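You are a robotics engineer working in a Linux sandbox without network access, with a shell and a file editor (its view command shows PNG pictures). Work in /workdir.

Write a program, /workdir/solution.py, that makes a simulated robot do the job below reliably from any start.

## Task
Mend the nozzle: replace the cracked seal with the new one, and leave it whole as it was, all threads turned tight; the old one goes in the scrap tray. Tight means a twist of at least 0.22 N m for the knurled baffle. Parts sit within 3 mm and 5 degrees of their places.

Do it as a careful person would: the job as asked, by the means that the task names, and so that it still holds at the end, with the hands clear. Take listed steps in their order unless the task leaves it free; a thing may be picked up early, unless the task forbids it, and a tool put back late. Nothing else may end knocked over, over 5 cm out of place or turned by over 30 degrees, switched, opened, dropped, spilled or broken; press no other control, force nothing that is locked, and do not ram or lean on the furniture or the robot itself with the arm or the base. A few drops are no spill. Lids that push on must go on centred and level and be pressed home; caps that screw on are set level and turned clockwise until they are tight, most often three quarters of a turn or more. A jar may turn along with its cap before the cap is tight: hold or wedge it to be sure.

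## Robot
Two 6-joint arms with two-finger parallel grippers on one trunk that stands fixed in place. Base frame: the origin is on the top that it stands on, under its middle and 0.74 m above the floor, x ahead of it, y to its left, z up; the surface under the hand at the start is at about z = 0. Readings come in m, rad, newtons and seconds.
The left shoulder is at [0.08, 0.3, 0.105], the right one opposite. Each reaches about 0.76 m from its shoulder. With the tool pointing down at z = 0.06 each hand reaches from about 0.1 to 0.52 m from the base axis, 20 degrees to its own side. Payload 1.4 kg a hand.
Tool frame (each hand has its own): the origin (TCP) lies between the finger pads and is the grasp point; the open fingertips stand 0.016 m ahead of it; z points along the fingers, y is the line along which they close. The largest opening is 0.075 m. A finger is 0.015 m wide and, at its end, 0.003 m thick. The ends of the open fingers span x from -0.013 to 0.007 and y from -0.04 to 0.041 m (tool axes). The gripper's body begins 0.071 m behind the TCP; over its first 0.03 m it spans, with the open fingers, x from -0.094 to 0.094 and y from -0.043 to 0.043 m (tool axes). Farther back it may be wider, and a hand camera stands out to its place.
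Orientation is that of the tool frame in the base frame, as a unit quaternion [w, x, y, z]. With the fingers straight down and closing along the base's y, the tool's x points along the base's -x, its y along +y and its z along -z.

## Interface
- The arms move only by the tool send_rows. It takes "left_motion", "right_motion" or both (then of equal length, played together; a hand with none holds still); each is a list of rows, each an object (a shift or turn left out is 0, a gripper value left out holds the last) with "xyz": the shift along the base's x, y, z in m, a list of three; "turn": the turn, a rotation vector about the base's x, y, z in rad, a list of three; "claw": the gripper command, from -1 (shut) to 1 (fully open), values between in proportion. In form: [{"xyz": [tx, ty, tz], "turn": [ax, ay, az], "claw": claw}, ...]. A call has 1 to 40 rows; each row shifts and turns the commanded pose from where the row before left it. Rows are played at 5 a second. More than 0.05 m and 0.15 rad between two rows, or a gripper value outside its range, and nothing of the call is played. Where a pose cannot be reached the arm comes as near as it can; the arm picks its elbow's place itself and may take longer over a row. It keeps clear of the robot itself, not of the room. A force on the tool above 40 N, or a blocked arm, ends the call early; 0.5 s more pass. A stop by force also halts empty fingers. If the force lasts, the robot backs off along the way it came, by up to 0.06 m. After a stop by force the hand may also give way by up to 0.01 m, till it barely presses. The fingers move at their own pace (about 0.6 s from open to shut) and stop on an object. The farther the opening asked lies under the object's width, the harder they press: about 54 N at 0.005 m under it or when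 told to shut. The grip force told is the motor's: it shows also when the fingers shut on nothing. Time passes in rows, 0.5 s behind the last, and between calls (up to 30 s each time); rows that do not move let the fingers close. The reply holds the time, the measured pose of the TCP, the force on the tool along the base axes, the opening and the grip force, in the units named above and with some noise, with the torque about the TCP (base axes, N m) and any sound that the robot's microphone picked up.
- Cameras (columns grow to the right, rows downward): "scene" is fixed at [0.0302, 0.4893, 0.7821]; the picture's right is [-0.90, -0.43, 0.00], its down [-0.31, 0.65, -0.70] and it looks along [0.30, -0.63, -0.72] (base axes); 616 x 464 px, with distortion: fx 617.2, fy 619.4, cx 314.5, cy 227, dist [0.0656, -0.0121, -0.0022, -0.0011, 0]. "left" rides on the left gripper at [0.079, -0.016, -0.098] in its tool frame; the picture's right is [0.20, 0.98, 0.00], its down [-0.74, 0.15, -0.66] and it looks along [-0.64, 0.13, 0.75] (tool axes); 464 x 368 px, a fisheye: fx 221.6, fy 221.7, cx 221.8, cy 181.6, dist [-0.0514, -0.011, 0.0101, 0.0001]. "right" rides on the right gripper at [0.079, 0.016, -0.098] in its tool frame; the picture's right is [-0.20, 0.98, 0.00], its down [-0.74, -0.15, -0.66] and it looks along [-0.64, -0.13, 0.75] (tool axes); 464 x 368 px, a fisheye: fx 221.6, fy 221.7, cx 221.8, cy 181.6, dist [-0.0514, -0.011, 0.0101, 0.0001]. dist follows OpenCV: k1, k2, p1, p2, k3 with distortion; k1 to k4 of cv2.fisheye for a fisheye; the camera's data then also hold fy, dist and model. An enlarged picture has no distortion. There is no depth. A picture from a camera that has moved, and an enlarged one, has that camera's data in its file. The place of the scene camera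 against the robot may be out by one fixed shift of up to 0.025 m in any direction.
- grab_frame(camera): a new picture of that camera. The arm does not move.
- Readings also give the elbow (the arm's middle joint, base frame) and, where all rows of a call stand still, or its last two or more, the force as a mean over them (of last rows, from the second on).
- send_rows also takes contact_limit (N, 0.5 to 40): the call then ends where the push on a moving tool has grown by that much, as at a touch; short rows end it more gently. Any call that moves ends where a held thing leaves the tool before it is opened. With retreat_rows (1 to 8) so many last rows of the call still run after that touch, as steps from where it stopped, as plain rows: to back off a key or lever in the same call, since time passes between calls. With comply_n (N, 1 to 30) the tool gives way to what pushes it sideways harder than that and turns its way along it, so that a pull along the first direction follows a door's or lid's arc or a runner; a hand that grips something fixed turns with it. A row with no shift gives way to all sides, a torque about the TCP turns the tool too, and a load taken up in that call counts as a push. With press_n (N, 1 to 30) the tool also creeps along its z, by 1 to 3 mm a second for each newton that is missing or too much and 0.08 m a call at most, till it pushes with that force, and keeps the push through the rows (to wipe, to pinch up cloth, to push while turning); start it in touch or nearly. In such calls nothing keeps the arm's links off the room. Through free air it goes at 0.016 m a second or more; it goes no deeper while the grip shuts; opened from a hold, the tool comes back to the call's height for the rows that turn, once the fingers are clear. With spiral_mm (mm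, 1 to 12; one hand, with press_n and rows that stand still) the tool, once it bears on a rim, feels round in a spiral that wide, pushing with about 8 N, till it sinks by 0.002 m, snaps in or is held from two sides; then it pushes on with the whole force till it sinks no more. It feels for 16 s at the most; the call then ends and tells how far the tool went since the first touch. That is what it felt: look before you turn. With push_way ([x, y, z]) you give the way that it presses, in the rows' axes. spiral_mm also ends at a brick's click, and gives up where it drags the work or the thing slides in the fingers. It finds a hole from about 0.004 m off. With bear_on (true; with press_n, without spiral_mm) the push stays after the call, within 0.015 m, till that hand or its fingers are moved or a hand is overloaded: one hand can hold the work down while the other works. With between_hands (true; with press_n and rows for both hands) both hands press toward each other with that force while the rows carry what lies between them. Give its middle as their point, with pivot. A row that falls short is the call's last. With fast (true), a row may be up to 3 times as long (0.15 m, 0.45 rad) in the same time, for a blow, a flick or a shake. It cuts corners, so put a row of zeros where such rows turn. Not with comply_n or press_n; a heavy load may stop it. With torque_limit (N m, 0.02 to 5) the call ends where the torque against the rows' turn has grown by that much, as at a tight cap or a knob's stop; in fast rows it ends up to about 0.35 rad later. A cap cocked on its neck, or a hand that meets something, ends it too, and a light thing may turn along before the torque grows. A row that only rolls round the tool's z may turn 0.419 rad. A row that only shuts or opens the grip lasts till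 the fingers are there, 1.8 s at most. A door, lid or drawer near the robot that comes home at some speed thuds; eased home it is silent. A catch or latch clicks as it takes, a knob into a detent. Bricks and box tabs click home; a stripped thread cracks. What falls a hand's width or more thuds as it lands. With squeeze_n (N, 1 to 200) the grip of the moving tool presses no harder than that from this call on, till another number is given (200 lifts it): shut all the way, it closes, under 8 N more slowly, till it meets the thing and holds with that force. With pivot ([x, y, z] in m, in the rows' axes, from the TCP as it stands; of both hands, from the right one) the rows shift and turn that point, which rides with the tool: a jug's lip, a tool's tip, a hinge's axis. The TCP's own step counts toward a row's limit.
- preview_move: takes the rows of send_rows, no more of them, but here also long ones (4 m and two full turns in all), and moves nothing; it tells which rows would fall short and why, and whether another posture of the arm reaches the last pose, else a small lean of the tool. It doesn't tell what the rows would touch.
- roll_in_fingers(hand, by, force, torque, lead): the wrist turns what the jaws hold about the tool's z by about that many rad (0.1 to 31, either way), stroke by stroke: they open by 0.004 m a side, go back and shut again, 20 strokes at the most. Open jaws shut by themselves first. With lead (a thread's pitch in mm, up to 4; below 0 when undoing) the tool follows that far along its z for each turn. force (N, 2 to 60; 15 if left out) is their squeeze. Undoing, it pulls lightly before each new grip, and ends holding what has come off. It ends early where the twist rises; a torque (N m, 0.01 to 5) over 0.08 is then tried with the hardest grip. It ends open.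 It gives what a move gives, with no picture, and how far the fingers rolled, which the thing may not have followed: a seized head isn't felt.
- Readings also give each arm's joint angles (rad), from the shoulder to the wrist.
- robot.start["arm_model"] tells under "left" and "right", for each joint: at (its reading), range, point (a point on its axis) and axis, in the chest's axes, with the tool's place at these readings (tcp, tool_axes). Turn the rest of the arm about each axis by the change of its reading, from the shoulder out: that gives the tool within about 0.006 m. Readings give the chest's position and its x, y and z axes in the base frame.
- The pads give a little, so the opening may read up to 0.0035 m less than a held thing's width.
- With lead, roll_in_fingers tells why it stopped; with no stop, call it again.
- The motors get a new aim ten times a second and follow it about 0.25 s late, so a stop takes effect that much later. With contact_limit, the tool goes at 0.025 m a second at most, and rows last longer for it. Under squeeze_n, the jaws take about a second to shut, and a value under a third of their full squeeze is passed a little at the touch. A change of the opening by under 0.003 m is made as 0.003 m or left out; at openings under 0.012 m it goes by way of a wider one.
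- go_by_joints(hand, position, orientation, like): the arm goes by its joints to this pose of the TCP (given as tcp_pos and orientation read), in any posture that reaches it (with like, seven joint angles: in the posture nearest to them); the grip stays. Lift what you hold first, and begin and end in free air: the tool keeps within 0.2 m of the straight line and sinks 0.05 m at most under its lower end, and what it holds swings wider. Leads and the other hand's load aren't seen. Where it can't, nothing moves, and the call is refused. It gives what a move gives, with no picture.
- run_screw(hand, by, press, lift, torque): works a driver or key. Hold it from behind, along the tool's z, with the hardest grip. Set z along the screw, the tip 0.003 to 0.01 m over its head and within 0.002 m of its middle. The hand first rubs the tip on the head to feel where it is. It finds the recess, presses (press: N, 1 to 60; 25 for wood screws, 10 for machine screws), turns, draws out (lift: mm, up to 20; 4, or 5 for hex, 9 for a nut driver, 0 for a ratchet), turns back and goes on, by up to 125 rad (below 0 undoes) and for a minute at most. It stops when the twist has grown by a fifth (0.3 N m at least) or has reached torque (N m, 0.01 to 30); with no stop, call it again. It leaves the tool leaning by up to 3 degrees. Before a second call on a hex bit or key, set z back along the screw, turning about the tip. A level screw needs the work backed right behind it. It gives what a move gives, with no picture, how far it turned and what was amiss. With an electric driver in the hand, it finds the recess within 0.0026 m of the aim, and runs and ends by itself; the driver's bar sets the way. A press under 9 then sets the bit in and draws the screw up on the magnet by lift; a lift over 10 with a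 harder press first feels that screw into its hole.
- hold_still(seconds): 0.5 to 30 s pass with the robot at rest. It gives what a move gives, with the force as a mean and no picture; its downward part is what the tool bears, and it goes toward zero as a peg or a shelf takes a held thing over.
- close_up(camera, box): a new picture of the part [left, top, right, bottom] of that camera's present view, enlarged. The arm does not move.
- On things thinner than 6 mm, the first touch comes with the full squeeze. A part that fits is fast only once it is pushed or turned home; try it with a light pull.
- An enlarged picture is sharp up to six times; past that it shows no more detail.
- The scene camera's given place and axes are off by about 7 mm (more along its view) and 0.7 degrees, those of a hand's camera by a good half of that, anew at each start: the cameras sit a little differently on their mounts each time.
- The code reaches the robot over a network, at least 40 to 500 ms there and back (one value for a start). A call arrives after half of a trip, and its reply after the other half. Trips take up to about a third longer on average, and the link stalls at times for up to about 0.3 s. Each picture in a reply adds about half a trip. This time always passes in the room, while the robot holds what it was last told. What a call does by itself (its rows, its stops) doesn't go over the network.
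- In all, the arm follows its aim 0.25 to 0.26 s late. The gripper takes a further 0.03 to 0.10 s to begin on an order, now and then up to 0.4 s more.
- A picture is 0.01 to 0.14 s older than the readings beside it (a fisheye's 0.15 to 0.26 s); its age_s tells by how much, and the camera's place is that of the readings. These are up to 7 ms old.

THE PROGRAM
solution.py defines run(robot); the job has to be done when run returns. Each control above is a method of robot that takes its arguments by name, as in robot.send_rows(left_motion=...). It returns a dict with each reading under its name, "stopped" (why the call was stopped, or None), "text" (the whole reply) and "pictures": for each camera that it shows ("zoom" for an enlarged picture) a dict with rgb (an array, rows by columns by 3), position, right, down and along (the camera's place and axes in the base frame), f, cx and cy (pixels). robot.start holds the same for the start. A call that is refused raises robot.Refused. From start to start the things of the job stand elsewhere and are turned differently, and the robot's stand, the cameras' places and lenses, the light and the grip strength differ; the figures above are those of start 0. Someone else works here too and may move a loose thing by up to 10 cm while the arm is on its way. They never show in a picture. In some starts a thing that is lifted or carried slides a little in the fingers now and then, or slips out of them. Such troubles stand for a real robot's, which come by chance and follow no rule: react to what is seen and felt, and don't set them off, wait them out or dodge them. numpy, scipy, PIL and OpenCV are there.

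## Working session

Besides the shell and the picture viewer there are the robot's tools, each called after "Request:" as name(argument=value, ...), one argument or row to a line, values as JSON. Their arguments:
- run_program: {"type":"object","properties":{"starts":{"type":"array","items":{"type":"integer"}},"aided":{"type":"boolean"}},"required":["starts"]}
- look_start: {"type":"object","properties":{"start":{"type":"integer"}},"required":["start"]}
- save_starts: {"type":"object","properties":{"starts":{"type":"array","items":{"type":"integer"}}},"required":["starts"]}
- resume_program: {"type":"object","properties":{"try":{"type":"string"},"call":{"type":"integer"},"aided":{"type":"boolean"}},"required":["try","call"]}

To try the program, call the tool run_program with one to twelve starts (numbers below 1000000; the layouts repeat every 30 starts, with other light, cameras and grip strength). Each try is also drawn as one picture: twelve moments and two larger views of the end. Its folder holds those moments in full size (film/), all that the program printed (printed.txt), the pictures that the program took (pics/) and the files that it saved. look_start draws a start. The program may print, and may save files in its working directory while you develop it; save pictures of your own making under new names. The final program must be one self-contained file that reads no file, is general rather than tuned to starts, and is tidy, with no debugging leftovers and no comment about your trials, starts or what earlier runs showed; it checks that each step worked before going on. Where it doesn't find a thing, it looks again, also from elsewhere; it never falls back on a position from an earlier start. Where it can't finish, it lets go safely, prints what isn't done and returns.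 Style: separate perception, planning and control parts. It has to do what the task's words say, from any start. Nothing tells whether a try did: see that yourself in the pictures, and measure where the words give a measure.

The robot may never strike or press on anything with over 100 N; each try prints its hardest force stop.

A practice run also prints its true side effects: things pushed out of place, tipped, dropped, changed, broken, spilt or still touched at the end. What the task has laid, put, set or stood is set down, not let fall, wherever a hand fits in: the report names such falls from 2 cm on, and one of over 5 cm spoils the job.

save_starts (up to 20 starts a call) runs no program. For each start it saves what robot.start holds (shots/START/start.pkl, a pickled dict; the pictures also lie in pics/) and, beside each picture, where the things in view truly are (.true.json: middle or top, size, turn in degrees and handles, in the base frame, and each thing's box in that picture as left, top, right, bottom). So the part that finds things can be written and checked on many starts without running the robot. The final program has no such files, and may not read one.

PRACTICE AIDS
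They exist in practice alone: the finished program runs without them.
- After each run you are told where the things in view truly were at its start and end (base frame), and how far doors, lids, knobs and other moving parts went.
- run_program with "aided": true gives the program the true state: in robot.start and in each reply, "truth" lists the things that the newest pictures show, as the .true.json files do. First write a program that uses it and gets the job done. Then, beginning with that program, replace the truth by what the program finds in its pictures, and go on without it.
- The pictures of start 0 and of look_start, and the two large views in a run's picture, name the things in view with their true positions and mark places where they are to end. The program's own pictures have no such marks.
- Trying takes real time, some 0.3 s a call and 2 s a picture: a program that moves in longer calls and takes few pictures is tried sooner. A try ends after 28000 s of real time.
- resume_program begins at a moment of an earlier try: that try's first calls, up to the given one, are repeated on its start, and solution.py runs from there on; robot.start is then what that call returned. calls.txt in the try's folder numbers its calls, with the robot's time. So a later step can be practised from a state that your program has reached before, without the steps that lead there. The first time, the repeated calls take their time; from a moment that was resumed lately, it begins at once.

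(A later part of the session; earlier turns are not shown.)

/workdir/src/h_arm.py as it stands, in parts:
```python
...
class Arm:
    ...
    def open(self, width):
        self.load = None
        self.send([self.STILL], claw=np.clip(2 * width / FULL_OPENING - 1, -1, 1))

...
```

```bash
cd /workdir; awk '/put_on new seal/{p=1} p' runs/016_start0/dev.txt | grep -v "^\[.*\] true\|fit #.*nozzle\|== " | cut -c1-165 | sed 's/  */ /g' | head -135
```

```text
[145 304.7] fit #33 new seal 0.83 [267.4 116. 3.2] tilt[ 0.1 -0.6] yaw 63 true[266. 113. 0.] yaw -42.0 tilt 0
[147 306.7] fit #34 new seal 0.83 [265.9 115.6 3.7] tilt[ 0.2 -0.4] yaw 63 true[266. 113. 0.] yaw -42.0 tilt 0
[152 313.0] short -0.6 p[264.8 112.3 21.1] tilt[-0.3 -0.2] yaw 62.8 f[3.9 8.4 1.6] tq[-0.06 0.01 -0.03] gap 63.2 gf 0.0
[157 319.8] grip p[263.8 113.7 22.4] tilt[-0.3 0.1] yaw 63.0 f[ 0.6 -1.4 0.2] tq[-0.04 -0.03 0. ] gap 43.2 gf 14.8
[159 321.9] fit #35 new seal 0.79 [271.9 127.8 39. ] tilt[-1.8 -4.3] yaw 63 true[273. 125. 31.] yaw -42.0 tilt 4
[159 321.9] held [ 4.2 -0.1 -17.9] tilt[-0.8 0.2] yaw -0
[161 325.4] fit #36 new seal 0.63 [275.3 -77.2 132.3] tilt[1.9 2.2] yaw 46 true[274. -77. 130.] yaw -59.0 tilt 3
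[161 325.4] held [ 3.9 0. -17.3] tilt[-1. 0.2] yaw -0
[163 327.6] fit #37 new seal 0.66 [282.6 -65.1 108.5] tilt[0.2 0.1] yaw 47 true[282. -66. 109.] yaw -58.0 tilt 0
[163 327.6] held [ 4.3 -0.1 -18.4] tilt[-0.3 0.1] yaw -0
[165 331.0] short -0.9 p[277. -66.5 110.4] tilt[-0.2 0.1] yaw 47.4 f[3.1 3.9 0.8] tq[-0.05 0. 0.03] gap 43.2 gf 14.3
[165 331.0] lower p[ -3.4 -3.2 110. ] tilt[-0.2 0.1] yaw 47.4 f[3.1 3.9 0.8] tq[-0.05 0. 0.03] gap 43.2 gf 14.3
[166 334.3] short 2.6 p[277.5 -66.3 55.8] tilt[0.1 0.5] yaw 47.2 f[0.6 0.9 2.6] tq[-0.06 0.01 0. ] gap 43.2 gf 14.5
[166 334.3] lower p[-2.9 -3. 55.4] tilt[0.1 0.5] yaw 47.2 f[0.6 0.9 2.6] tq[-0.06 0.01 0. ] gap 43.2 gf 14.5
[170 340.5] fit #38 new seal 0.80 [282.1 -64.3 36.8] tilt[-0.1 -0.3] yaw -90 true[280. -64. 36.] yaw -58.0 tilt 0
[173 345.4] fit #39 flow ring 0.69 [ 98.3 -106.3 0.9] tilt[-0.1 -0.6] yaw 49 true[ 96. -111. 0.] yaw -87.0 tilt 0
[175 348.2] fit #40 flow ring 0.55 [ 96.7 -108. 1.2] tilt[-0.1 -0.6] yaw 49 true[ 96. -111. 0.] yaw -87.0 tilt 0
[177 351.7] short 0.4 p[ 95.5 -108.9 19.5] tilt[0.1 0.7] yaw 48.8 f[-0.5 -0.2 1.9] tq[-0.04 0. -0.05] gap 70.0 gf 0.0
[178 354.4] grip p[ 95.6 -108.8 18.8] tilt[0.1 0.7] yaw 48.9 f[-0.5 -2.8 -0.5] tq[0. 0.03 0. ] gap 50.0 gf 16.4
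[180 356.7] fit #41 flow ring 0.93 [ 98. -106. 41.4] tilt[-0.2 -1.1] yaw 49 true[ 97. -108. 39.] yaw -86.0 tilt 1
[180 356.7] held [ 1.6 -0. -17.1] tilt[0.2 0.1] yaw 0
[182 360.7] fit #42 flow ring 0.92 [279.6 -66.7 126.5] tilt[0.3 0.5] yaw 46 true[279. -67. 126.] yaw -90.0 tilt 1
[182 360.7] held [ 1.7 -0.1 -17.3] tilt[0.1 0.1] yaw 0
[185 363.3] fit #43 flow ring 0.88 [281.9 -62.6 108.3] tilt[-0.2 -0. ] yaw 47 true[281. -64. 108.] yaw -89.0 tilt 0
[185 363.3] held [ 1.7 -0.1 -17.4] tilt[0.1 0.2] yaw 0
[187 366.3] short 0.1 p[279.6 -65.8 110.1] tilt[-0. 0.] yaw 46.7 f[2.6 4.1 0.7] tq[-0.05 0. -0.06] gap 50.0 gf 16.3
[187 366.3] lower p[ -0.9 -2.2 109.9] tilt[-0. 0.] yaw 46.7 f[2.6 4.1 0.7] tq[-0.05 0. -0.06] gap 50.0 gf 16.3
[188 369.2] short 2.3 p[279.2 -65.3 65.3] tilt[0.4 0.5] yaw 46.7 f[-0.7 1.3 1.2] tq[-0.04 0.03 -0.02] gap 50.0 gf 16.0
[188 369.2] lower p[-1.4 -1.8 65.2] tilt[0.4 0.5] yaw 46.7 f[-0.7 1.3 1.2] tq[-0.04 0.03 -0.02] gap 50.0 gf 16.0
[192 375.0] fit #44 flow ring 0.58 [282.4 -64.6 46.7] tilt[-0.2 -0.2] yaw -90 true[280. -65. 47.] yaw -89.0 tilt 0
[195 379.4] fit #45 pattern sleeve 0.97 [ 170.2 -166.4 -1.2] tilt[-0.1 -0.1] yaw 51 true[ 168. -168. 0.] yaw -85.0 tilt 0
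[197 381.2] fit #46 pattern sleeve 0.94 [ 169.4 -167.3 -0.9] tilt[-0. 0.1] yaw 51 true[ 168. -168. 0.] yaw -85.0 tilt 0
[199 385.2] short 0.6 p[ 168.6 -168.3 25.6] tilt[-0.2 -0.2] yaw 50.5 f[ 0.1 -0.7 2. ] tq[-0.06 0.04 -0.04] gap 74.8 gf 0.0
[200 387.9] grip p[ 168.8 -167.7 24.2] tilt[-0.1 -0.1] yaw 50.9 f[ 1.4 2.8 -0.2] tq[-0.03 0.07 -0.03] gap 54.7 gf 15.9
[202 390.2] fit #47 pattern sleeve 0.77 [ 170.5 -166.2 39. ] tilt[-0.3 -0.2] yaw 51 true[ 170. -167. 39.] yaw -84.0 tilt 0
[202 390.2] held [ 1.2 -0.1 -24.4] tilt[-0. 0.1] yaw 0
[204 393.7] fit #48 pattern sleeve 0.77 [280.1 -67. 125.3] tilt[0.2 0.5] yaw 47 true[278. -67. 125.] yaw -89.0 tilt 1
[204 393.7] held [ 1.2 -0.2 -24.5] tilt[-0. 0.2] yaw 0
[206 395.5] fit #49 pattern sleeve 0.80 [282.2 -66.2 108.6] tilt[0. 0.4] yaw 47 true[280. -66. 108.] yaw -89.0 tilt 0
[206 395.5] held [ 1. -0.3 -24.4] tilt[0.1 0.3] yaw 0
[207 398.8] short -0.8 p[281.5 -65.8 116.6] tilt[-0.1 0.2] yaw 46.2 f[4.1 5.2 1.6] tq[-0.02 0.03 0.02] gap 54.7 gf 16.9
[207 398.8] lower p[ -0.3 -0.7 116.1] tilt[-0.1 0.2] yaw 46.2 f[4.1 5.2 1.6] tq[-0.02 0.03 0.02] gap 54.7 gf 16.9
[208 401.6] short 0.7 p[281. -66. 86.1] tilt[-0.3 0.5] yaw 46.0 f[-3.5 -3.5 -2.7] tq[-0.02 0. 0.01] gap 54.7 gf 15.6
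[208 401.6] lower p[-0.8 -0.9 85.6] tilt[-0.3 0.5] yaw 46.0 f[-3.5 -3.5 -2.7] tq[-0.02 0. 0.01] gap 54.7 gf 15.6
[212 407.1] fit #50 pattern sleeve 0.95 [282.1 -64.4 61.9] tilt[0.4 0.1] yaw -90 true[281. -65. 62.] yaw -89.0 tilt 0
[215 414.6] fit #51 toothed ring 0.78 [169.9 24.3 2.9] tilt[ 0.3 -0.5] yaw 72 true[168. 21. 0.] yaw -63.0 tilt 0
[217 416.5] fit #52 toothed ring 0.80 [168.8 22.9 2.5] tilt[ 0.3 -0.4] yaw 72 true[168. 21. 0.] yaw -63.0 tilt 0
[219 419.5] short -0.0 p[169. 22.2 20.4] tilt[-0.1 0.3] yaw 72.1 f[-0.5 -1.4 2.2] tq[-0.06 -0.08 -0.05] gap 66.0 gf 0.1
[220 422.2] grip p[169.6 22.1 19.4] tilt[-0.2 0.2] yaw 72.1 f[-0.5 -1.1 2.6] tq[ 0. -0.09 0. ] gap 46.2 gf 16.4
[222 424.2] fit #53 toothed ring 0.66 [169.2 24.7 39.1] tilt[ 0.5 -0.8] yaw 72 true[170. 23. 35.] yaw -62.0 tilt 0
[222 424.2] held [ 0.3 0. -16.3] tilt[-0.1 -0. ] yaw 0
[224 429.5] fit #54 toothed ring 0.83 [278.7 -66.4 129.2] tilt[0.3 0. ] yaw 47 true[277. -66. 129.] yaw -87.0 tilt 0
[224 429.5] held [ 0.2 0. -16.2] tilt[-0.1 -0. ] yaw 0
[229 434.5] fit #55 toothed ring 0.78 [282.4 -65.6 106.4] tilt[0.7 0. ] yaw 47 true[282. -67. 105.] yaw -88.0 tilt 0
[229 434.5] held [ 0.2 0. -16.2] tilt[ 0.3 -0.1] yaw 0
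[231 437.4] short 1.3 p[280. -65.1 110.6] tilt[-0.3 0.4] yaw 46.9 f[3.4 5.3 5.6] tq[-0.21 0.01 -0.02] gap 46.2 gf 16.3
[231 437.4] lower p[ -0.2 -1.6 110.1] tilt[-0.3 0.4] yaw 46.9 f[3.4 5.3 5.6] tq[-0.21 0.01 -0.02] gap 46.2 gf 16.3
[232 438.4] short 1.1 p[280.1 -65.2 110.4] tilt[-0.1 0.5] yaw 47.0 f[3.6 4.3 6.9] tq[-0.26 0.06 -0.04] gap 46.2 gf 16.5
[232 438.4] lower p[ -0.1 -1.7 109.8] tilt[-0.1 0.5] yaw 47.0 f[3.6 4.3 6.9] tq[-0.26 0.06 -0.04] gap 46.2 gf 16.5
[236 443.0] fit #56 toothed ring 0.73 [283.1 -65.8 91. ] tilt[ 0.7 -0.4] yaw -90 true[280. -66. 94.] yaw -88.0 tilt 0
[239 448.9] fit #57 knurled baffle 0.85 [170.5 -58.4 1.4] tilt[ 0. -0.6] yaw 66 true[168. -62. 0.] yaw -116.0 tilt 0
[241 450.8] fit #58 knurled baffle 0.73 [169. -60.2 1.2] tilt[ 0.2 -0.3] yaw 66 true[168. -62. 0.] yaw -116.0 tilt 0
[243 454.3] short 0.1 p[168.9 -61.1 19.4] tilt[0. 0.3] yaw 66.5 f[0.2 0.4 2. ] tq[-0.06 -0.04 -0.01] gap 54.7 gf 0.0
[244 456.3] grip p[168.5 -61.7 18.6] tilt[-0.2 0.4] yaw 66.4 f[-1.8 -1.8 -0.3] tq[-0.05 -0.02 -0.03] gap 36.4 gf 25.4
[246 458.4] fit #59 knurled baffle 0.88 [169.7 -59.4 38.8] tilt[ 0.4 -0.1] yaw 66 true[170. -60. 36.] yaw -115.0 tilt 0
[246 458.4] held [ 1. 0. -16.7] tilt[ 0.6 -0. ] yaw -0
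[248 461.1] fit #60 knurled baffle 0.95 [281.3 -65.1 127.2] tilt[ 0.5 -0.3] yaw 47 true[281. -65. 126.] yaw -134.0 tilt 1
[248 461.1] held [ 0.9 0.1 -16.8] tilt[ 0.8 -0.2] yaw -0
[251 463.6] fit #61 knurled baffle 0.95 [280.6 -65.5 122.4] tilt[ 0.2 -0.4] yaw 47 true[280. -66. 121.] yaw -135.0 tilt 1
[251 463.6] held [ 0.8 0.1 -16.6] tilt[ 1. -0.2] yaw -0
[252 465.5] short 2.0 p[280.1 -65.5 128.7] tilt[0.9 1.3] yaw 46.8 f[3.8 5.4 2.5] tq[-0.11 0.14 0.04] gap 36.4 gf 32.4
[252 465.5] lower p[ -1.5 -1.2 128.2] tilt[0.9 1.3] yaw 46.8 f[3.8 5.4 2.5] tq[-0.11 0.14 0.04] gap 36.4 gf 32.4
[253 466.5] short 1.4 p[280.2 -65.6 128.1] tilt[1.1 1.5] yaw 46.8 f[4.2 4.4 7.5] tq[-0.13 0.15 0.07] gap 36.4 gf 32.1
[253 466.5] lower p[ -1.5 -1.3 127.5] tilt[1.1 1.5] yaw 46.8 f[4.2 4.4 7.5] tq[-0.13 0.15 0.07] gap 36.4 gf 32.1
[257 470.7] fit #62 knurled baffle 0.77 [281.3 -64.5 110.9] tilt[0.6 0.6] yaw -90 true[280. -65. 111.] yaw -135.0 tilt 0
[260 476.3] fit #63 knurled baffle 0.78 [281.4 -64.3 111.7] tilt[ 0.5 -0.1] yaw -90 true[280. -65. 111.] yaw -135.0 tilt 0
[263 484.4] short 2.5 p[280.8 -65. 132.1] tilt[-1.2 -1. ] yaw 46.5 f[-0.7 0.1 0.9] tq[-0.05 -0.03 -0.01] gap 55.4 gf 0.1
[266 490.0] grip p[283.6 -64.6 128.6] tilt[-1. -1.2] yaw 156.0 f[-1.7 -2.8 -0.6] tq[ 0.05 -0.15 -0.01] gap 36.0 gf 25.7
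[267 497.4] stroke p[ 1.2 1.9 127.7] tilt[-1.7 -2.3] yaw -59.6 f[2.7 0.5 0.3] tq[ 0.44 -0.49 0.09] gap 35.7 gf 30.1
[271 505.2] grip p[283.9 -64.5 129.2] tilt[-0.9 -1.3] yaw 155.7 f[-3.7 -3.7 -0.5] tq[ 0.03 -0.11 -0.03] gap 36.0 gf 25.7
[272 512.5] stroke p[ 1.4 1.8 127.8] tilt[-2. -1.7] yaw -59.8 f[-0.1 0.7 0.7] tq[ 0.38 -0.57 0.07] gap 35.7 gf 31.1
[276 520.3] grip p[283.1 -64.5 127.9] tilt[-1.1 -0.9] yaw 155.7 f[ 1.9 5. -0.4] tq[-0.01 -0.09 -0.08] gap 36.0 gf 26.4
[277 527.6] stroke p[ 1.6 1.1 127. ] tilt[-2.1 -1.9] yaw -59.6 f[4.6 2.7 1. ] tq[ 0.02 -0.05 0.1 ] gap 35.7 gf 32.4
[281 535.5] grip p[283.5 -64.6 127.3] tilt[-1. -1.1] yaw 155.9 f[2.1 4.2 1.9] tq[ 0.04 -0.03 -0.07] gap 36.0 gf 26.2
[282 543.2] stroke p[ 0.6 2.1 125.9] tilt[-1.8 -1.4] yaw -60.1 f[-0.2 -1.8 -0.2] tq[ 0.44 -0.51 0.1 ] gap 35.7 gf 32.3
[285 550.0] grip p[282.1 -63.7 127.5] tilt[-1.2 -1.8] yaw 154.7 f[3.7 3.2 2.3] tq[ 0.02 0.07 -0.01] gap 36.0 gf 26.2
[286 557.0] stroke p[ 1.2 1.7 125.5] tilt[-1.9 -1.2] yaw -59.6 f[1.7 0.8 0.4] tq[ 0.4 -0.49 0.06] gap 35.7 gf 31.7
[291 565.9] grip p[283.4 -64.5 125.9] tilt[-0.9 -1.1] yaw 155.9 f[ 0.7 3. -0.6] tq[ 0. -0.03 -0.03] gap 35.7 gf 26.6
[292 573.3] stroke p[ 1.5 1.5 124.6] tilt[-2.1 -1.4] yaw -59.9 f[1.3 1.9 0. ] tq[ 0.33 -0.47 0.08] gap 35.7 gf 27.3
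[296 581.1] grip p[283.5 -64.6 124.8] tilt[-0.9 -1.1] yaw 155.5 f[-3.9 -5.3 0.5] tq[ 0.31 -0.22 -0.03] gap 36.0 gf 25.7
[297 588.5] stop send_rows {'fast': False, 'torque_limit': 0.2} stopped in row 31 (right hand): the torque grew by the amount asked; the commanded pose is z 0.12
[297 588.5] stroke p[ 1.5 0.9 123.6] tilt[-1.1 -1.6] yaw -54.0 f[-3.3 -3.5 -0.1] tq[ 0.15 -0.16 -0.12] gap 36.0 gf 31.1 stopped in row 31 (right hand): the t
[302 597.4] fit #65 knurled baffle 0.76 [280.8 -63.9 107. ] tilt[ 0.5 -0.2] yaw -90 true[280. -65. 106.] yaw -156.0 tilt 0
[305 606.5] short -0.5 p[280. -66. 124.4] tilt[-0.2 -0.4] yaw 47.1 f[3.2 4. 2.5] tq[-0.06 -0.03 -0.01] gap 54.7 gf 0.1
[307 608.9] grip p[280.1 -65. 124.4] tilt[-0.2 -0.3] yaw 47.1 f[-2. -2.3 0.3] tq[0.07 0.02 0.02] gap 36.0 gf 53.4
[307 608.9] breakaway test
[309 610.2] undo 0 p[ -0.5 -0.1 123.7] tilt[-0.1 -0.2] yaw 47.3 f[-0.4 0.7 0.2] tq[-0.14 -0.12 -0.14] gap 36.0 gf 53.8
[311 611.6] undo 1 p[ -0.8 0.6 124. ] tilt[-0.2 -0.2] yaw 47.6 f[-0.5 2.3 -0.3] tq[-0.19 -0.21 -0.39] gap 36.0 gf 53.6
[313 613.1] undo 2 p[ -1.2 0.7 123.7] tilt[-0.2 -0.1] yaw 47.9 f[-0.5 0.1 -0.6] tq[-0.2 -0.29 -0.55] gap 36.0 gf 53.7
[315 614.6] undo 3 p[ -1.4 0.8 124.1] tilt[-0.2 -0.1] yaw 49.1 f[4. 5.5 0.4] tq[-0.14 -0.08 -0.73] gap 36.0 gf 54.2
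[317 616.1] undo 4 p[ -1.2 0.7 123.8] tilt[-0.3 -0.1] yaw 51.2 f[-2.5 -2.8 0.2] tq[-0.03 -0.32 -0.61] gap 36.0 gf 53.8
[319 617.6] undo 5 p[ -1.3 0.5 124.2] tilt[-0.3 -0.1] yaw 53.5 f[2.8 3.7 1.3] tq[-0.2 -0.28 -0.57] gap 36.0 gf 54.2
[321 619.1] undo 6 p[ -1.2 0.3 124.1] tilt[-0.4 -0.2] yaw 54.9 f[-7.1 -6.5 -4.6] tq[-0.05 -0.43 -0.53] gap 36.0 gf 54.0
[323 620.5] undo 7 p[ -1. 0.2 123.7] tilt[-0.4 0.1] yaw 57.3 f[-5.4 -5.6 -1. ] tq[-0.09 -0.49 -0.46] gap 36.0 gf 53.9
[325 622.0] undo 8 p[ -0.5 -0. 123.9] tilt[-0.6 -0. ] yaw 59.0 f[-6.4 -5.9 -2.2] tq[-0.12 -0.56 -0.45] gap 36.0 gf 54.5
[327 623.5] undo 9 p[ -0.6 0.1 124. ] tilt[-0.7 0.1] yaw 60.9 f[-4.6 -3.8 -1.1] tq[-0.15 -0.59 -0.42] gap 36.0 gf 54.7
[329 624.9] undo 10 p[ -0.1 -0.3 123.9] tilt[-0.9 0.1] yaw 62.4 f[-6.7 -3.6 -1.5] tq[-0.16 -0.63 -0.4 ] gap 36.0 gf 54.3
[331 626.5] undo 11 p[ 0. -0.5 124.2] tilt[-1.1 0.1] yaw 64.6 f[-1.5 1.1 0.1] tq[-0.2 -0.66 -0.34] gap 36.0 gf 54.4
[333 628.0] undo 12 p[ 0.6 -1. 124.3] tilt[-1.1 0.1] yaw 66.3 f[-1.4 0.9 -0.4] tq[-0.14 -0.72 -0.33] gap 36.0 gf 54.0
[335 629.5] undo 13 p[ 0.6 -0.9 124.1] tilt[-1.3 0. ] yaw 68.3 f[-1.4 0.7 -1. ] tq[-0.16 -0.73 -0.29] gap 36.0 gf 53.7
[335 629.5] strip test
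[337 630.9] do 0 p[ 0.7 -0.9 123.9] tilt[-1.3 -0. ] yaw 68.2 f[-3.6 -5.9 -0.5] tq[ 0.03 -0.23 -0.08] gap 36.0 gf 54.2
[338 632.4] do 1 p[ 1. -1. 123.8] tilt[-1.4 -0.1] yaw 67.9 f[-6.6 -6.5 -1.3] tq[ 0.02 -0.46 0.18] gap 36.0 gf 53.9
[339 633.7] do 2 p[ 1. -1.1 123.9] tilt[-1.2 -0.1] yaw 65.7 f[-3.3 -2. 0.3] tq[-0.04 -0.39 0.29] gap 36.0 gf 54.2
[341 635.0] do 3 p[ 0.8 -1.4 124.2] tilt[-1.1 0.1] yaw 64.2 f[2.4 3.8 0.2] tq[-0.03 0.07 0.32] gap 36.0 gf 54.0
[342 636.4] do 4 p[ 0.8 -1.1 124. ] tilt[-1. 0.2] yaw 62.0 f[2.6 4. 2.1] tq[-0.06 -0.01 0.4 ] gap 36.0 gf 54.0
[343 637.7] do 5 p[ 0.8 -0.3 124. ] tilt[-0.7 -0. ] yaw 59.4 f[-2.3 -4.5 -1.8] tq[0.05 0.03 0.33] gap 36.0 gf 52.8
[345 639.0] do 6 p[ 1.1 0.3 124.2] tilt[-0.6 0.1] yaw 56.0 f[-3.7 -6.2 0.1] tq[0.02 0.07 0.11] gap 35.7 gf 51.6
[346 640.4] do 7 p[ 1. 0.8 123.7] tilt[-0.5 0.1] yaw 54.5 f[-4.5 -5.8 -0.1] tq[ 0.12 -0.09 0.26] gap 35.4 gf 50.3
[347 641.7] do 8 p[ 1.2 0.8 123.7] tilt[-0.4 0.1] yaw 53.2 f[-3.2 -4.2 1. ] tq[ 0.04 -0.01 0.4 ] gap 35.4 gf 50.6
[349 642.9] do 9 p[ 1.3 0.7 123.8] tilt[-0.3 0.2] yaw 51.1 f[-4.4 -6.1 -3.3] tq[ 0.15 -0.08 0.45] gap 35.4 gf 50.0
[350 644.4] do 10 p[ 1.6 1. 124.2] tilt[-0. -0.] yaw 49.0 f[4.4 4.9 2.5] tq[0.04 0.22 0.48] gap 35.4 gf 50.3
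[351 645.6] do 11 p[ 1.3 1. 124.1] tilt[-0. -0.1] yaw 47.2 f[ 1.4 -0.2 0.9] tq[0.21 0.29 0.55] gap 35.4 gf 50.5
[353 646.9] do 12 p[ 1. 1. 123.9] tilt[ 0.2 -0. ] yaw 45.0 f[-0.3 -2.3 0.4] tq[0.12 0.26 0.51] gap 35.4 gf 50.3
[354 648.4] do 13 p[ 1.4 1. 124. ] tilt[ 0.1 -0.5] yaw 43.3 f[-3.1 -6.8 -3.6] tq[0.37 0.23 0.66] gap 35.4 gf 50.2
[355 649.6] do 14 p[ 1.7 1.1 124.2] tilt[ 0.2 -0.3] yaw 41.1 f[3.6 0.5 0.4] tq[0.23 0.25 0.66] gap 35.4 gf 50.1
[357 650.8] do 15 p[ 1.5 0.6 123.8] tilt[ 0.2 -0.6] yaw 39.4 f[-3. -5.8 -2.8] tq[0.35 0.14 0.71] gap 35.4 gf 50.2
[358 652.3] do 16 p[ 1.6 0.9 124.4] tilt[ 0.3 -0.8] yaw 37.7 f[3. 1.6 0.3] tq[0.38 0.26 0.78] gap 35.4 gf 50.9
[359 653.5] do 17 p[ 1.5 0.9 124.2] tilt[ 0.6 -0.9] yaw 35.6 f[5.9 3.2 1.3] tq[0.33 0.35 0.89] gap 35.4 gf 51.0
[361 654.8] do 18 p[ 1.4 0.6 123.9] tilt[ 0.6 -1. ] yaw 33.8 f[-1.4 -3.9 0.2] tq[0.33 0.21 0.95] gap 35.4 gf 50.5
[362 656.2] do 19 p[ 1.2 0.7 124.2] tilt[ 0.7 -1.1] yaw 31.8 f[5.3 3.1 1.6] tq[0.28 0.3 1.01] gap 35.4 gf 50.5
[363 657.5] do 20 p[ 1.1 0.8 124. ] tilt[ 0.8 -1.4] yaw 29.7 f[-2. -5.3 -0.4] tq[0.45 0.17 1.03] gap 35.7 gf 51.6
[365 658.8] do 21 p[ 1.4 0.7 124. ] tilt[ 1.3 -1.4] yaw 26.8 f[5.2 3. 1. ] tq[0.25 0.27 0.93] gap 36.0 gf 52.8
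[366 660.2] do 22 p[ 1. 0.9 124. ] tilt[ 1.2 -1.3] yaw 24.3 f[5.3 2.9 1.1] tq[0.27 0.22 0.9 ] gap 36.0 gf 53.9
[367 661.5] do 23 p[ 0.4 0.8 124.1] tilt[ 1.2 -1.8] yaw 21.6 f[5.4 1.5 0.4] tq[0.4 0.21 0.81] gap 36.4 gf 54.4
```

```bash
cd /workdir && for s in 3 28; do awk '/put_on new seal/{p=1} p' runs/016_start$s/dev.txt | cut -c1-230 | sed 's/  */ /g' | head -14; done; grep -B6 -A10 "not between" runs/016_start8/dev.txt | cut -c1-200 | sed 's/  */ /g' | head -24;  grep -B8 -A14 "not between" runs/016_start28/dev.txt | cut -c1-200 | sed 's/  */ /g' | head -34
```

```text
[149 310.5] == put_on new seal
[149 310.5] == pick_up new seal
[152 319.2] fit #38 new seal 0.87 [157.4 120.3 3.4] tilt[ 0.2 -0.8] yaw 77 true[161. 118. 0.] yaw 2.0 tilt 0
[154 320.3] fit #39 new seal 0.88 [157. 120.3 3.6] tilt[ 0.2 -0.8] yaw 77 true[161. 118. 0.] yaw 2.0 tilt 0
[159 324.9] short 147.2 p[148.3 88.4 168.8] tilt[ 2. 10.6] yaw 77.3 f[ 0.1 -0.1 0.4] tq[0.03 0.01 0.02] gap 63.3 gf 0.2 right hand out of reach, approached as far as the arm can: row 1 (row 1: the arm would meet the other arm;
[159 324.9] !! pick_up the fingers do not get round the new seal
[159 324.9] !! put_on the fingers do not get round the new seal
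[159 324.9] == recover new seal
[161 326.8] == put_on new seal
[161 326.8] == pick_up new seal
[164 328.6] fit #40 new seal 0.88 [156.4 120.6 3.9] tilt[ 0.3 -0.8] yaw 77 true[161. 118. 0.] yaw 2.0 tilt 0
[166 329.7] fit #41 new seal 0.88 [156.4 120.6 3.7] tilt[ 0.2 -0.8] yaw 77 true[161. 118. 0.] yaw 2.0 tilt 0
[171 334.2] short 146.5 p[148.3 88.3 168.2] tilt[ 1.9 10.5] yaw 77.3 f[-0.4 -1.1 1.4] tq[0.02 0.01 0.01] gap 63.3 gf 0.1 right hand out of reach, approached as far as the arm can: row 1 (row 1: the arm would meet the other arm;
[171 334.2] !! pick_up the fingers do not get round the new seal
[161 302.1] == put_on new seal
[161 302.1] == pick_up new seal
[165 313.0] fit #39 new seal 0.80 [ 150.2 -168. 0.9] tilt[ 0.1 -0.2] yaw 54 true[ 148. -171. 0.] yaw 47.0 tilt 0
[167 314.9] fit #40 new seal 0.77 [ 149.5 -167.3 1.2] tilt[ 0. -0.2] yaw 54 true[ 148. -171. 0.] yaw 47.0 tilt 0
[169 317.0] short 15.3 p[ 150.1 -167.2 34.4] tilt[-0. 0.4] yaw 159.6 f[0.7 0.1 2.6] tq[-0.02 -0.02 0.08] gap 63.3 gf 0.0 right hand out of reach, approached as far as the arm can: row 1 (row 1: the arm would meet the robot's
[169 317.0] !! pick_up the fingers do not get round the new seal
[169 317.0] !! put_on the fingers do not get round the new seal
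[169 317.0] == recover new seal
[171 321.8] == put_on new seal
[171 321.8] == pick_up new seal
[174 324.4] fit #41 new seal 0.80 [ 150.3 -166.5 1. ] tilt[ 0.1 -0.4] yaw 54 true[ 148. -171. 0.] yaw 47.0 tilt 0
[176 326.2] fit #42 new seal 0.79 [ 149.5 -167.1 1.2] tilt[ 0. -0.3] yaw 54 true[ 148. -171. 0.] yaw 47.0 tilt 0
[178 328.2] short 14.7 p[ 150.5 -168.1 33.8] tilt[-0.1 0.3] yaw 159.0 f[-0.3 1.5 2.1] tq[-0.07 -0.03 -0.05] gap 63.3 gf 0.0 right hand out of reach, approached as far as the arm can: row 1 (row 1: the arm would meet the robo
[178 328.2] !! pick_up the fingers do not get round the new seal
[ 43 72.7] == take_off knurled baffle
[ 46 77.3] fit #16 nozzle 0.78 [234.1 -62.2 0.8] tilt[-0.1 -0.2] yaw -91 
[ 46 77.3] fit #16 knurled baffle 0.80 [233.9 -62.5 106.7] tilt[ 0.1 -0.2] yaw -91 true[230. -65. 106.] yaw -90.0 tilt 0
[ 48 78.7] fit #17 nozzle 0.79 [233.6 -62.5 0.8] tilt[-0.1 -0.1] yaw -90 
[ 49 80.8] short -0.2 p[232.3 -63.4 124.6] tilt[-0. 0.] yaw 53.7 f[0.9 1.4 2. ] tq[-0.01 0.02 0.03] gap 54.3 gf 0.2
[ 49 80.8] == unscrew knurled baffle
[ 51 84.7] !! unscrew the knurled baffle is not between the fingers
[ 51 84.7] !! take_off the knurled baffle is not between the fingers
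[ 51 84.7] !! put_aside the knurled baffle is not between the fingers
[ 51 84.7] == recover knurled baffle
[ 53 87.3] == put_aside knurled baffle
[ 53 87.3] == take_off knurled baffle
[ 56 93.5] fit #18 nozzle 0.79 [233.3 -61.8 0.8] tilt[-0. -0.2] yaw -90 
[ 56 93.5] fit #18 knurled baffle 0.83 [233.1 -62.2 106.8] tilt[ 0.2 -0.2] yaw -90 true[230. -65. 106.] yaw -90.0 tilt 0
[ 58 95.0] fit #19 nozzle 0.79 [232.8 -61.9 1.2] tilt[-0. -0.3] yaw -90 
[ 59 96.9] short 0.7 p[231.7 -63.8 125.9] tilt[0.2 0.1] yaw 53.9 f[3.1 3.6 2.1] tq[-0.08 0.01 -0.06] gap 54.7 gf 0.1
[ 59 96.9] == unscrew knurled baffle
[ 62 102.3] grip p[231.7 -60.9 125.3] tilt[0.4 0.2] yaw -55.0 f[3.4 4.1 3.3] tq[-0.27 0.28 0.12] gap 36.5 gf 28.4
[ 63 109.2] stroke p[ 2.9 -1.9 125.7] tilt[ 0.3 -0. ] yaw 160.7 f[1.5 1.3 3.5] tq[ 0.43 -0.13 -0.07] gap 35.7 gf 29.5
[126 252.9] fit #29 cracked seal 0.84 [ 231.5 -112.6 36.2] tilt[-0.3 -0.2] yaw -91 true[ 230. -115. 36.] yaw -90.0 tilt 0
[128 255.1] fit #30 nozzle 0.85 [ 229.9 -112.2 -0.6] tilt[ 0. -0.2] yaw -90 
[129 257.0] short 1.6 p[ 231. -113.7 55. ] tilt[0.2 0.4] yaw 47.6 f[-0.3 -1.5 2.3] tq[-0.08 -0.03 -0.05] gap 63.3 gf 0.1
[133 262.7] grip p[ 229.3 -113.3 54.2] tilt[ 0. -0.1] yaw 48.6 f[ 0.7 -1.5 9.6] tq[0.11 0.11 0.01] gap 43.7 gf 9.0
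[135 266.3] fit #31 cracked seal 0.91 [ 230.8 -110.7 123.2] tilt[-0. -0.6] yaw 48 true[ 231. -113. 122.] yaw -89.0 tilt 1
[135 266.3] held [ 0.7 0.1 -18. ] tilt[-0.2 -0.4] yaw -0
[135 266.3] == set_down cracked seal
[136 269.1] stop send_rows {'fast': False} stopped in row 5 (right hand): the held thing left the tool; the commanded pose is now the z 0.1658 f [-3.8, -2.2, -2.4] gap 0.0181
[136 269.1] !! set_down the cracked seal is not between the fingers
[136 269.1] !! scrap the cracked seal is not between the fingers
[136 269.1] == recover cracked seal
[138 271.3] == scrap cracked seal
[138 271.3] == visit scrap tray
[140 274.1] fit #32 scrap tray 0.99 [ 232.1 -354.9 -1.2] tilt[-0.5 0.2] yaw 89 true[ 235. -355. 0.] yaw -90.0 tilt 0
[140 274.1] == pick_up cracked seal
[141 275.0] == visit cracked seal
[142 275.0] == find cracked seal
[144 277.2] fit #34 cracked seal 0.91 [ 319.5 -335.2 -0.7] tilt[0.2 0.3] yaw -8 true[ 321. -335. 0.] yaw 175.0 tilt 0
[146 280.1] fit #35 cracked seal 0.87 [ 323.8 -334.7 -0.7] tilt[-0.2 0.3] yaw -8 true[ 321. -335. 0.] yaw 175.0 tilt 0
[148 282.0] fit #36 cracked seal 0.57 [ 320.5 -335.4 -1.4] tilt[0. 0.4] yaw -8 true[ 321. -335. 0.] yaw 175.0 tilt 0
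[151 286.8] short 2.1 p[ 316.7 -335.3 19.4] tilt[24.2 2.8] yaw 7.4 f[-0.4 0.4 2.5] tq[0.02 0.07 0. ] gap 62.5 gf 0.1
[153 290.2] grip p[ 316.2 -335.3 17.2] tilt[24.2 2.8] yaw 7.2 f[ 1. -0.6 0.1] tq[0.03 0.04 0.03] gap 43.3 gf 8.8
[155 292.2] fit #37 cracked seal 0.79 [ 323.5 -335.1 37.4] tilt[-0.4 0.5] yaw -8 true[ 324. -336. 38.] yaw 175.0 tilt 1
[155 292.2] held [ -4.3 0.1 -17.7] tilt[24.6 0. ] yaw -17
```

```bash
cd /workdir && grep -h "out of reach" runs/016_start*/dev.txt | sed 's/.*out of reach/OOR/' | sort | uniq -c | cut -c1-500; for s in 0 8 12 21; do echo "--- $s"; grep -B1 -A1 "torque grew" runs/016_start$s/dev.txt | grep stroke | cut -c1-420 | sed 's/  */ /g'; python3 - <<E
import re
t=open('runs/016_start$s/dev.txt').read(); t=t[t.index('breakaway'):]
out=[]
for l in t.split('\n'):
    m=re.search(r'(undo|do) (\d+) .*yaw (\S+) f.*tq\[(.*?)\] gap',l)
    if m: out.append(f"{float(m[3]):.0f}:{float(m[4].split()[2]):.2f}")
    m=re.search(r'true.*yaw (\S+)',l)
    if m: out.append(f"[{float(m[1]):.0f}]")
    if 'sound' in l or 'crack' in l: out.append(l[-80:])
print(' '.join(out))
E
done
```

```text
      3 OOR, approached as far as the arm can: row 1 (row 1: the arm would meet the other arm; short by 0.005 m and 0.0 rad)
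      1 OOR, approached as far as the arm can: row 1 (row 1: the arm would meet the robot's body; short by 0.004 m and 0.0 rad)
      1 OOR, approached as far as the arm can: row 1 (row 1: the arm would meet the robot's body; short by 0.005 m and 0.0 rad)
      1 OOR, approached as far as the arm can: row 2 (row 2: the arm would meet the robot's body; short by 0.004 m and 0.0 rad)
--- 0
[297 588.5] stroke p[ 1.5 0.9 123.6] tilt[-1.1 -1.6] yaw -54.0 f[-3.3 -3.5 -0.1] tq[ 0.15 -0.16 -0.12] gap 36.0 gf 31.1 stopped in row 31 (right hand): the torque grew by the amount asked; the commanded pose is now the measured one
47:-0.14 [-156] 48:-0.39 [-156] 48:-0.55 [-156] 49:-0.73 [-155] 51:-0.61 [-153] 54:-0.57 [-151] 55:-0.53 [-149] 57:-0.46 [-147] 59:-0.45 [-145] 61:-0.42 [-143] 62:-0.40 [-142] 65:-0.34 [-140] 66:-0.33 [-138] 68:-0.29 [-136] [-136] 68:-0.08 68:0.18 66:0.29 [-139] 64:0.32 62:0.40 59:0.33 [-142] 56:0.11 54:0.26 53:0.40 [-144] 51:0.45 49:0.48 47:0.55 [-149] 45:0.51 43:0.66 41:0.66 [-154] 39:0.71 38:0.78 36:0.89 [-159] 34:0.95 32:1.01 30:1.03 [-162] 27:0.93 24:0.90 22:0.81 [-162] 19:0.70 16:0.75 14:0.70 [-162] 11:0.65 8:0.45 5:0.20 [-163] 3:0.38 2:0.51 1:0.75 [-163] -1:0.96 -2:1.12 -4:1.17
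--- 8
[317 602.2] stroke p[ -3.4 1.7 123.6] tilt[-1.6 0.5] yaw -36.4 f[-3.3 -1.9 0.4] tq[ 0. -0.03 -0.02] gap 36.1 gf 31.1 stopped in row 30 (right hand): the torque grew by the amount asked; the commanded pose is now the measured one
55:-0.08 [-167] 56:-0.09 [-167] 57:-0.29 [-167] 58:-0.51 [-166] 58:-0.59 [-166] 60:-0.63 [-165] 63:-0.51 [-162] 64:-0.52 [-161] 66:-0.51 [-159] 68:-0.42 [-157] 70:-0.41 [-155] 72:-0.37 [-153] 74:-0.32 [-151] 76:-0.27 [-150] [-150] 75:-0.06 75:0.25 73:0.32 [-153] 71:0.37 69:0.40 67:0.47 [-159] 65:0.52 63:0.58 61:0.63 [-164] 60:0.68 57:0.72 56:0.80 [-169] 54:0.85 52:0.95 50:0.98 [-172] 47:0.97 44:0.79 41:0.67 [-173] 38:0.67 36:0.55 33:0.42 [-174] 30:0.45 28:0.31 24:0.13 [-174] 22:0.22 21:0.39 20:0.46 [-178] 17:0.52 15:0.49 13:0.51 [176] 11:0.53 9:0.53 6:0.54 [170] 4:0.60 2:0.56 -0:0.55
--- 12
[319 640.9] stroke p[ -0.5 -0.4 123. ] tilt[-0.7 1. ] yaw -21.5 f[-4.3 -3.1 -2.5] tq[ 0.04 0.05 -0.16] gap 35.5 gf 29.3 stopped in row 26 (right hand): the torque grew by the amount asked; the commanded pose is now the measured one
48:-0.23 [-126] 49:-0.27 [-125] 51:-0.19 [-123] 52:-0.20 [-121] 54:-0.21 [-120] 56:-0.21 [-118] 58:-0.20 [-116] 60:-0.14 [-114] 61:-0.16 [-112] 63:-0.12 [-111] 65:-0.14 [-109] 67:-0.20 [-107] 69:-0.16 [-105] 70:-0.10 [-104] [-103] 70:0.03 68:0.12 66:0.14 [-109] 64:0.15 61:0.14 59:0.17 [-116] 57:0.20 54:0.19 52:0.22 [-121] 50:0.22 47:0.10 45:0.13 [-122] 43:0.27 41:0.24 39:0.30 [-129] 36:0.33 34:0.36 33:0.39 [-134] 30:0.42 28:0.48 26:0.50 [-140] 24:0.57 21:0.40 19:0.39 [-148] 16:0.44 14:0.34 12:0.48 [-154] 10:0.45 7:0.44 5:0.54 [-161] 3:0.53 1:0.58 -1:0.57 [-167] -4:0.58 -6:0.60 -8:0.60
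--- 21
[290 604.8] stroke p[ -1. 1.8 123.2] tilt[-0.1 1.3] yaw -25.3 f[-3.3 -0.8 0.2] tq[-0.24 0.22 -0.37] gap 36.8 gf 29.9 stopped in row 26 (right hand): the torque grew by the amount asked; the commanded pose is now the measured one
40:-0.18 [-149] 41:-0.29 [-149] 43:-0.19 [-149] 44:-0.28 [-149] 45:-0.37 [-149] 46:-0.58 [-149] 47:-0.69 [-148] 49:-0.66 [-147] 50:-0.61 [-145] 52:-0.57 [-143] 54:-0.51 [-141] 56:-0.47 [-139] 58:-0.46 [-137] 60:-0.37 [-136] [-136] 60:-0.20 59:0.19 59:0.35 [-137] 57:0.44 55:0.48 53:0.59 [-143] 51:0.59 49:0.64 47:0.70 [-148] 45:0.77 43:0.87 41:0.92 [-153] 39:1.04 38:1.08 36:1.12 [-156] 33:1.12 30:0.90 27:0.85 [-156] 24:0.71 22:0.65 19:0.44 [-159] 16:0.47 14:0.51 12:0.48 [-164] 10:0.53 8:0.52 6:0.59 [-169] 2:0.40 -1:0.15 -3:0.25 [-169] -4:0.47 -6:0.57 -8:0.59 [-173] -10:0.64 -12:0.66 -14:0.67
```

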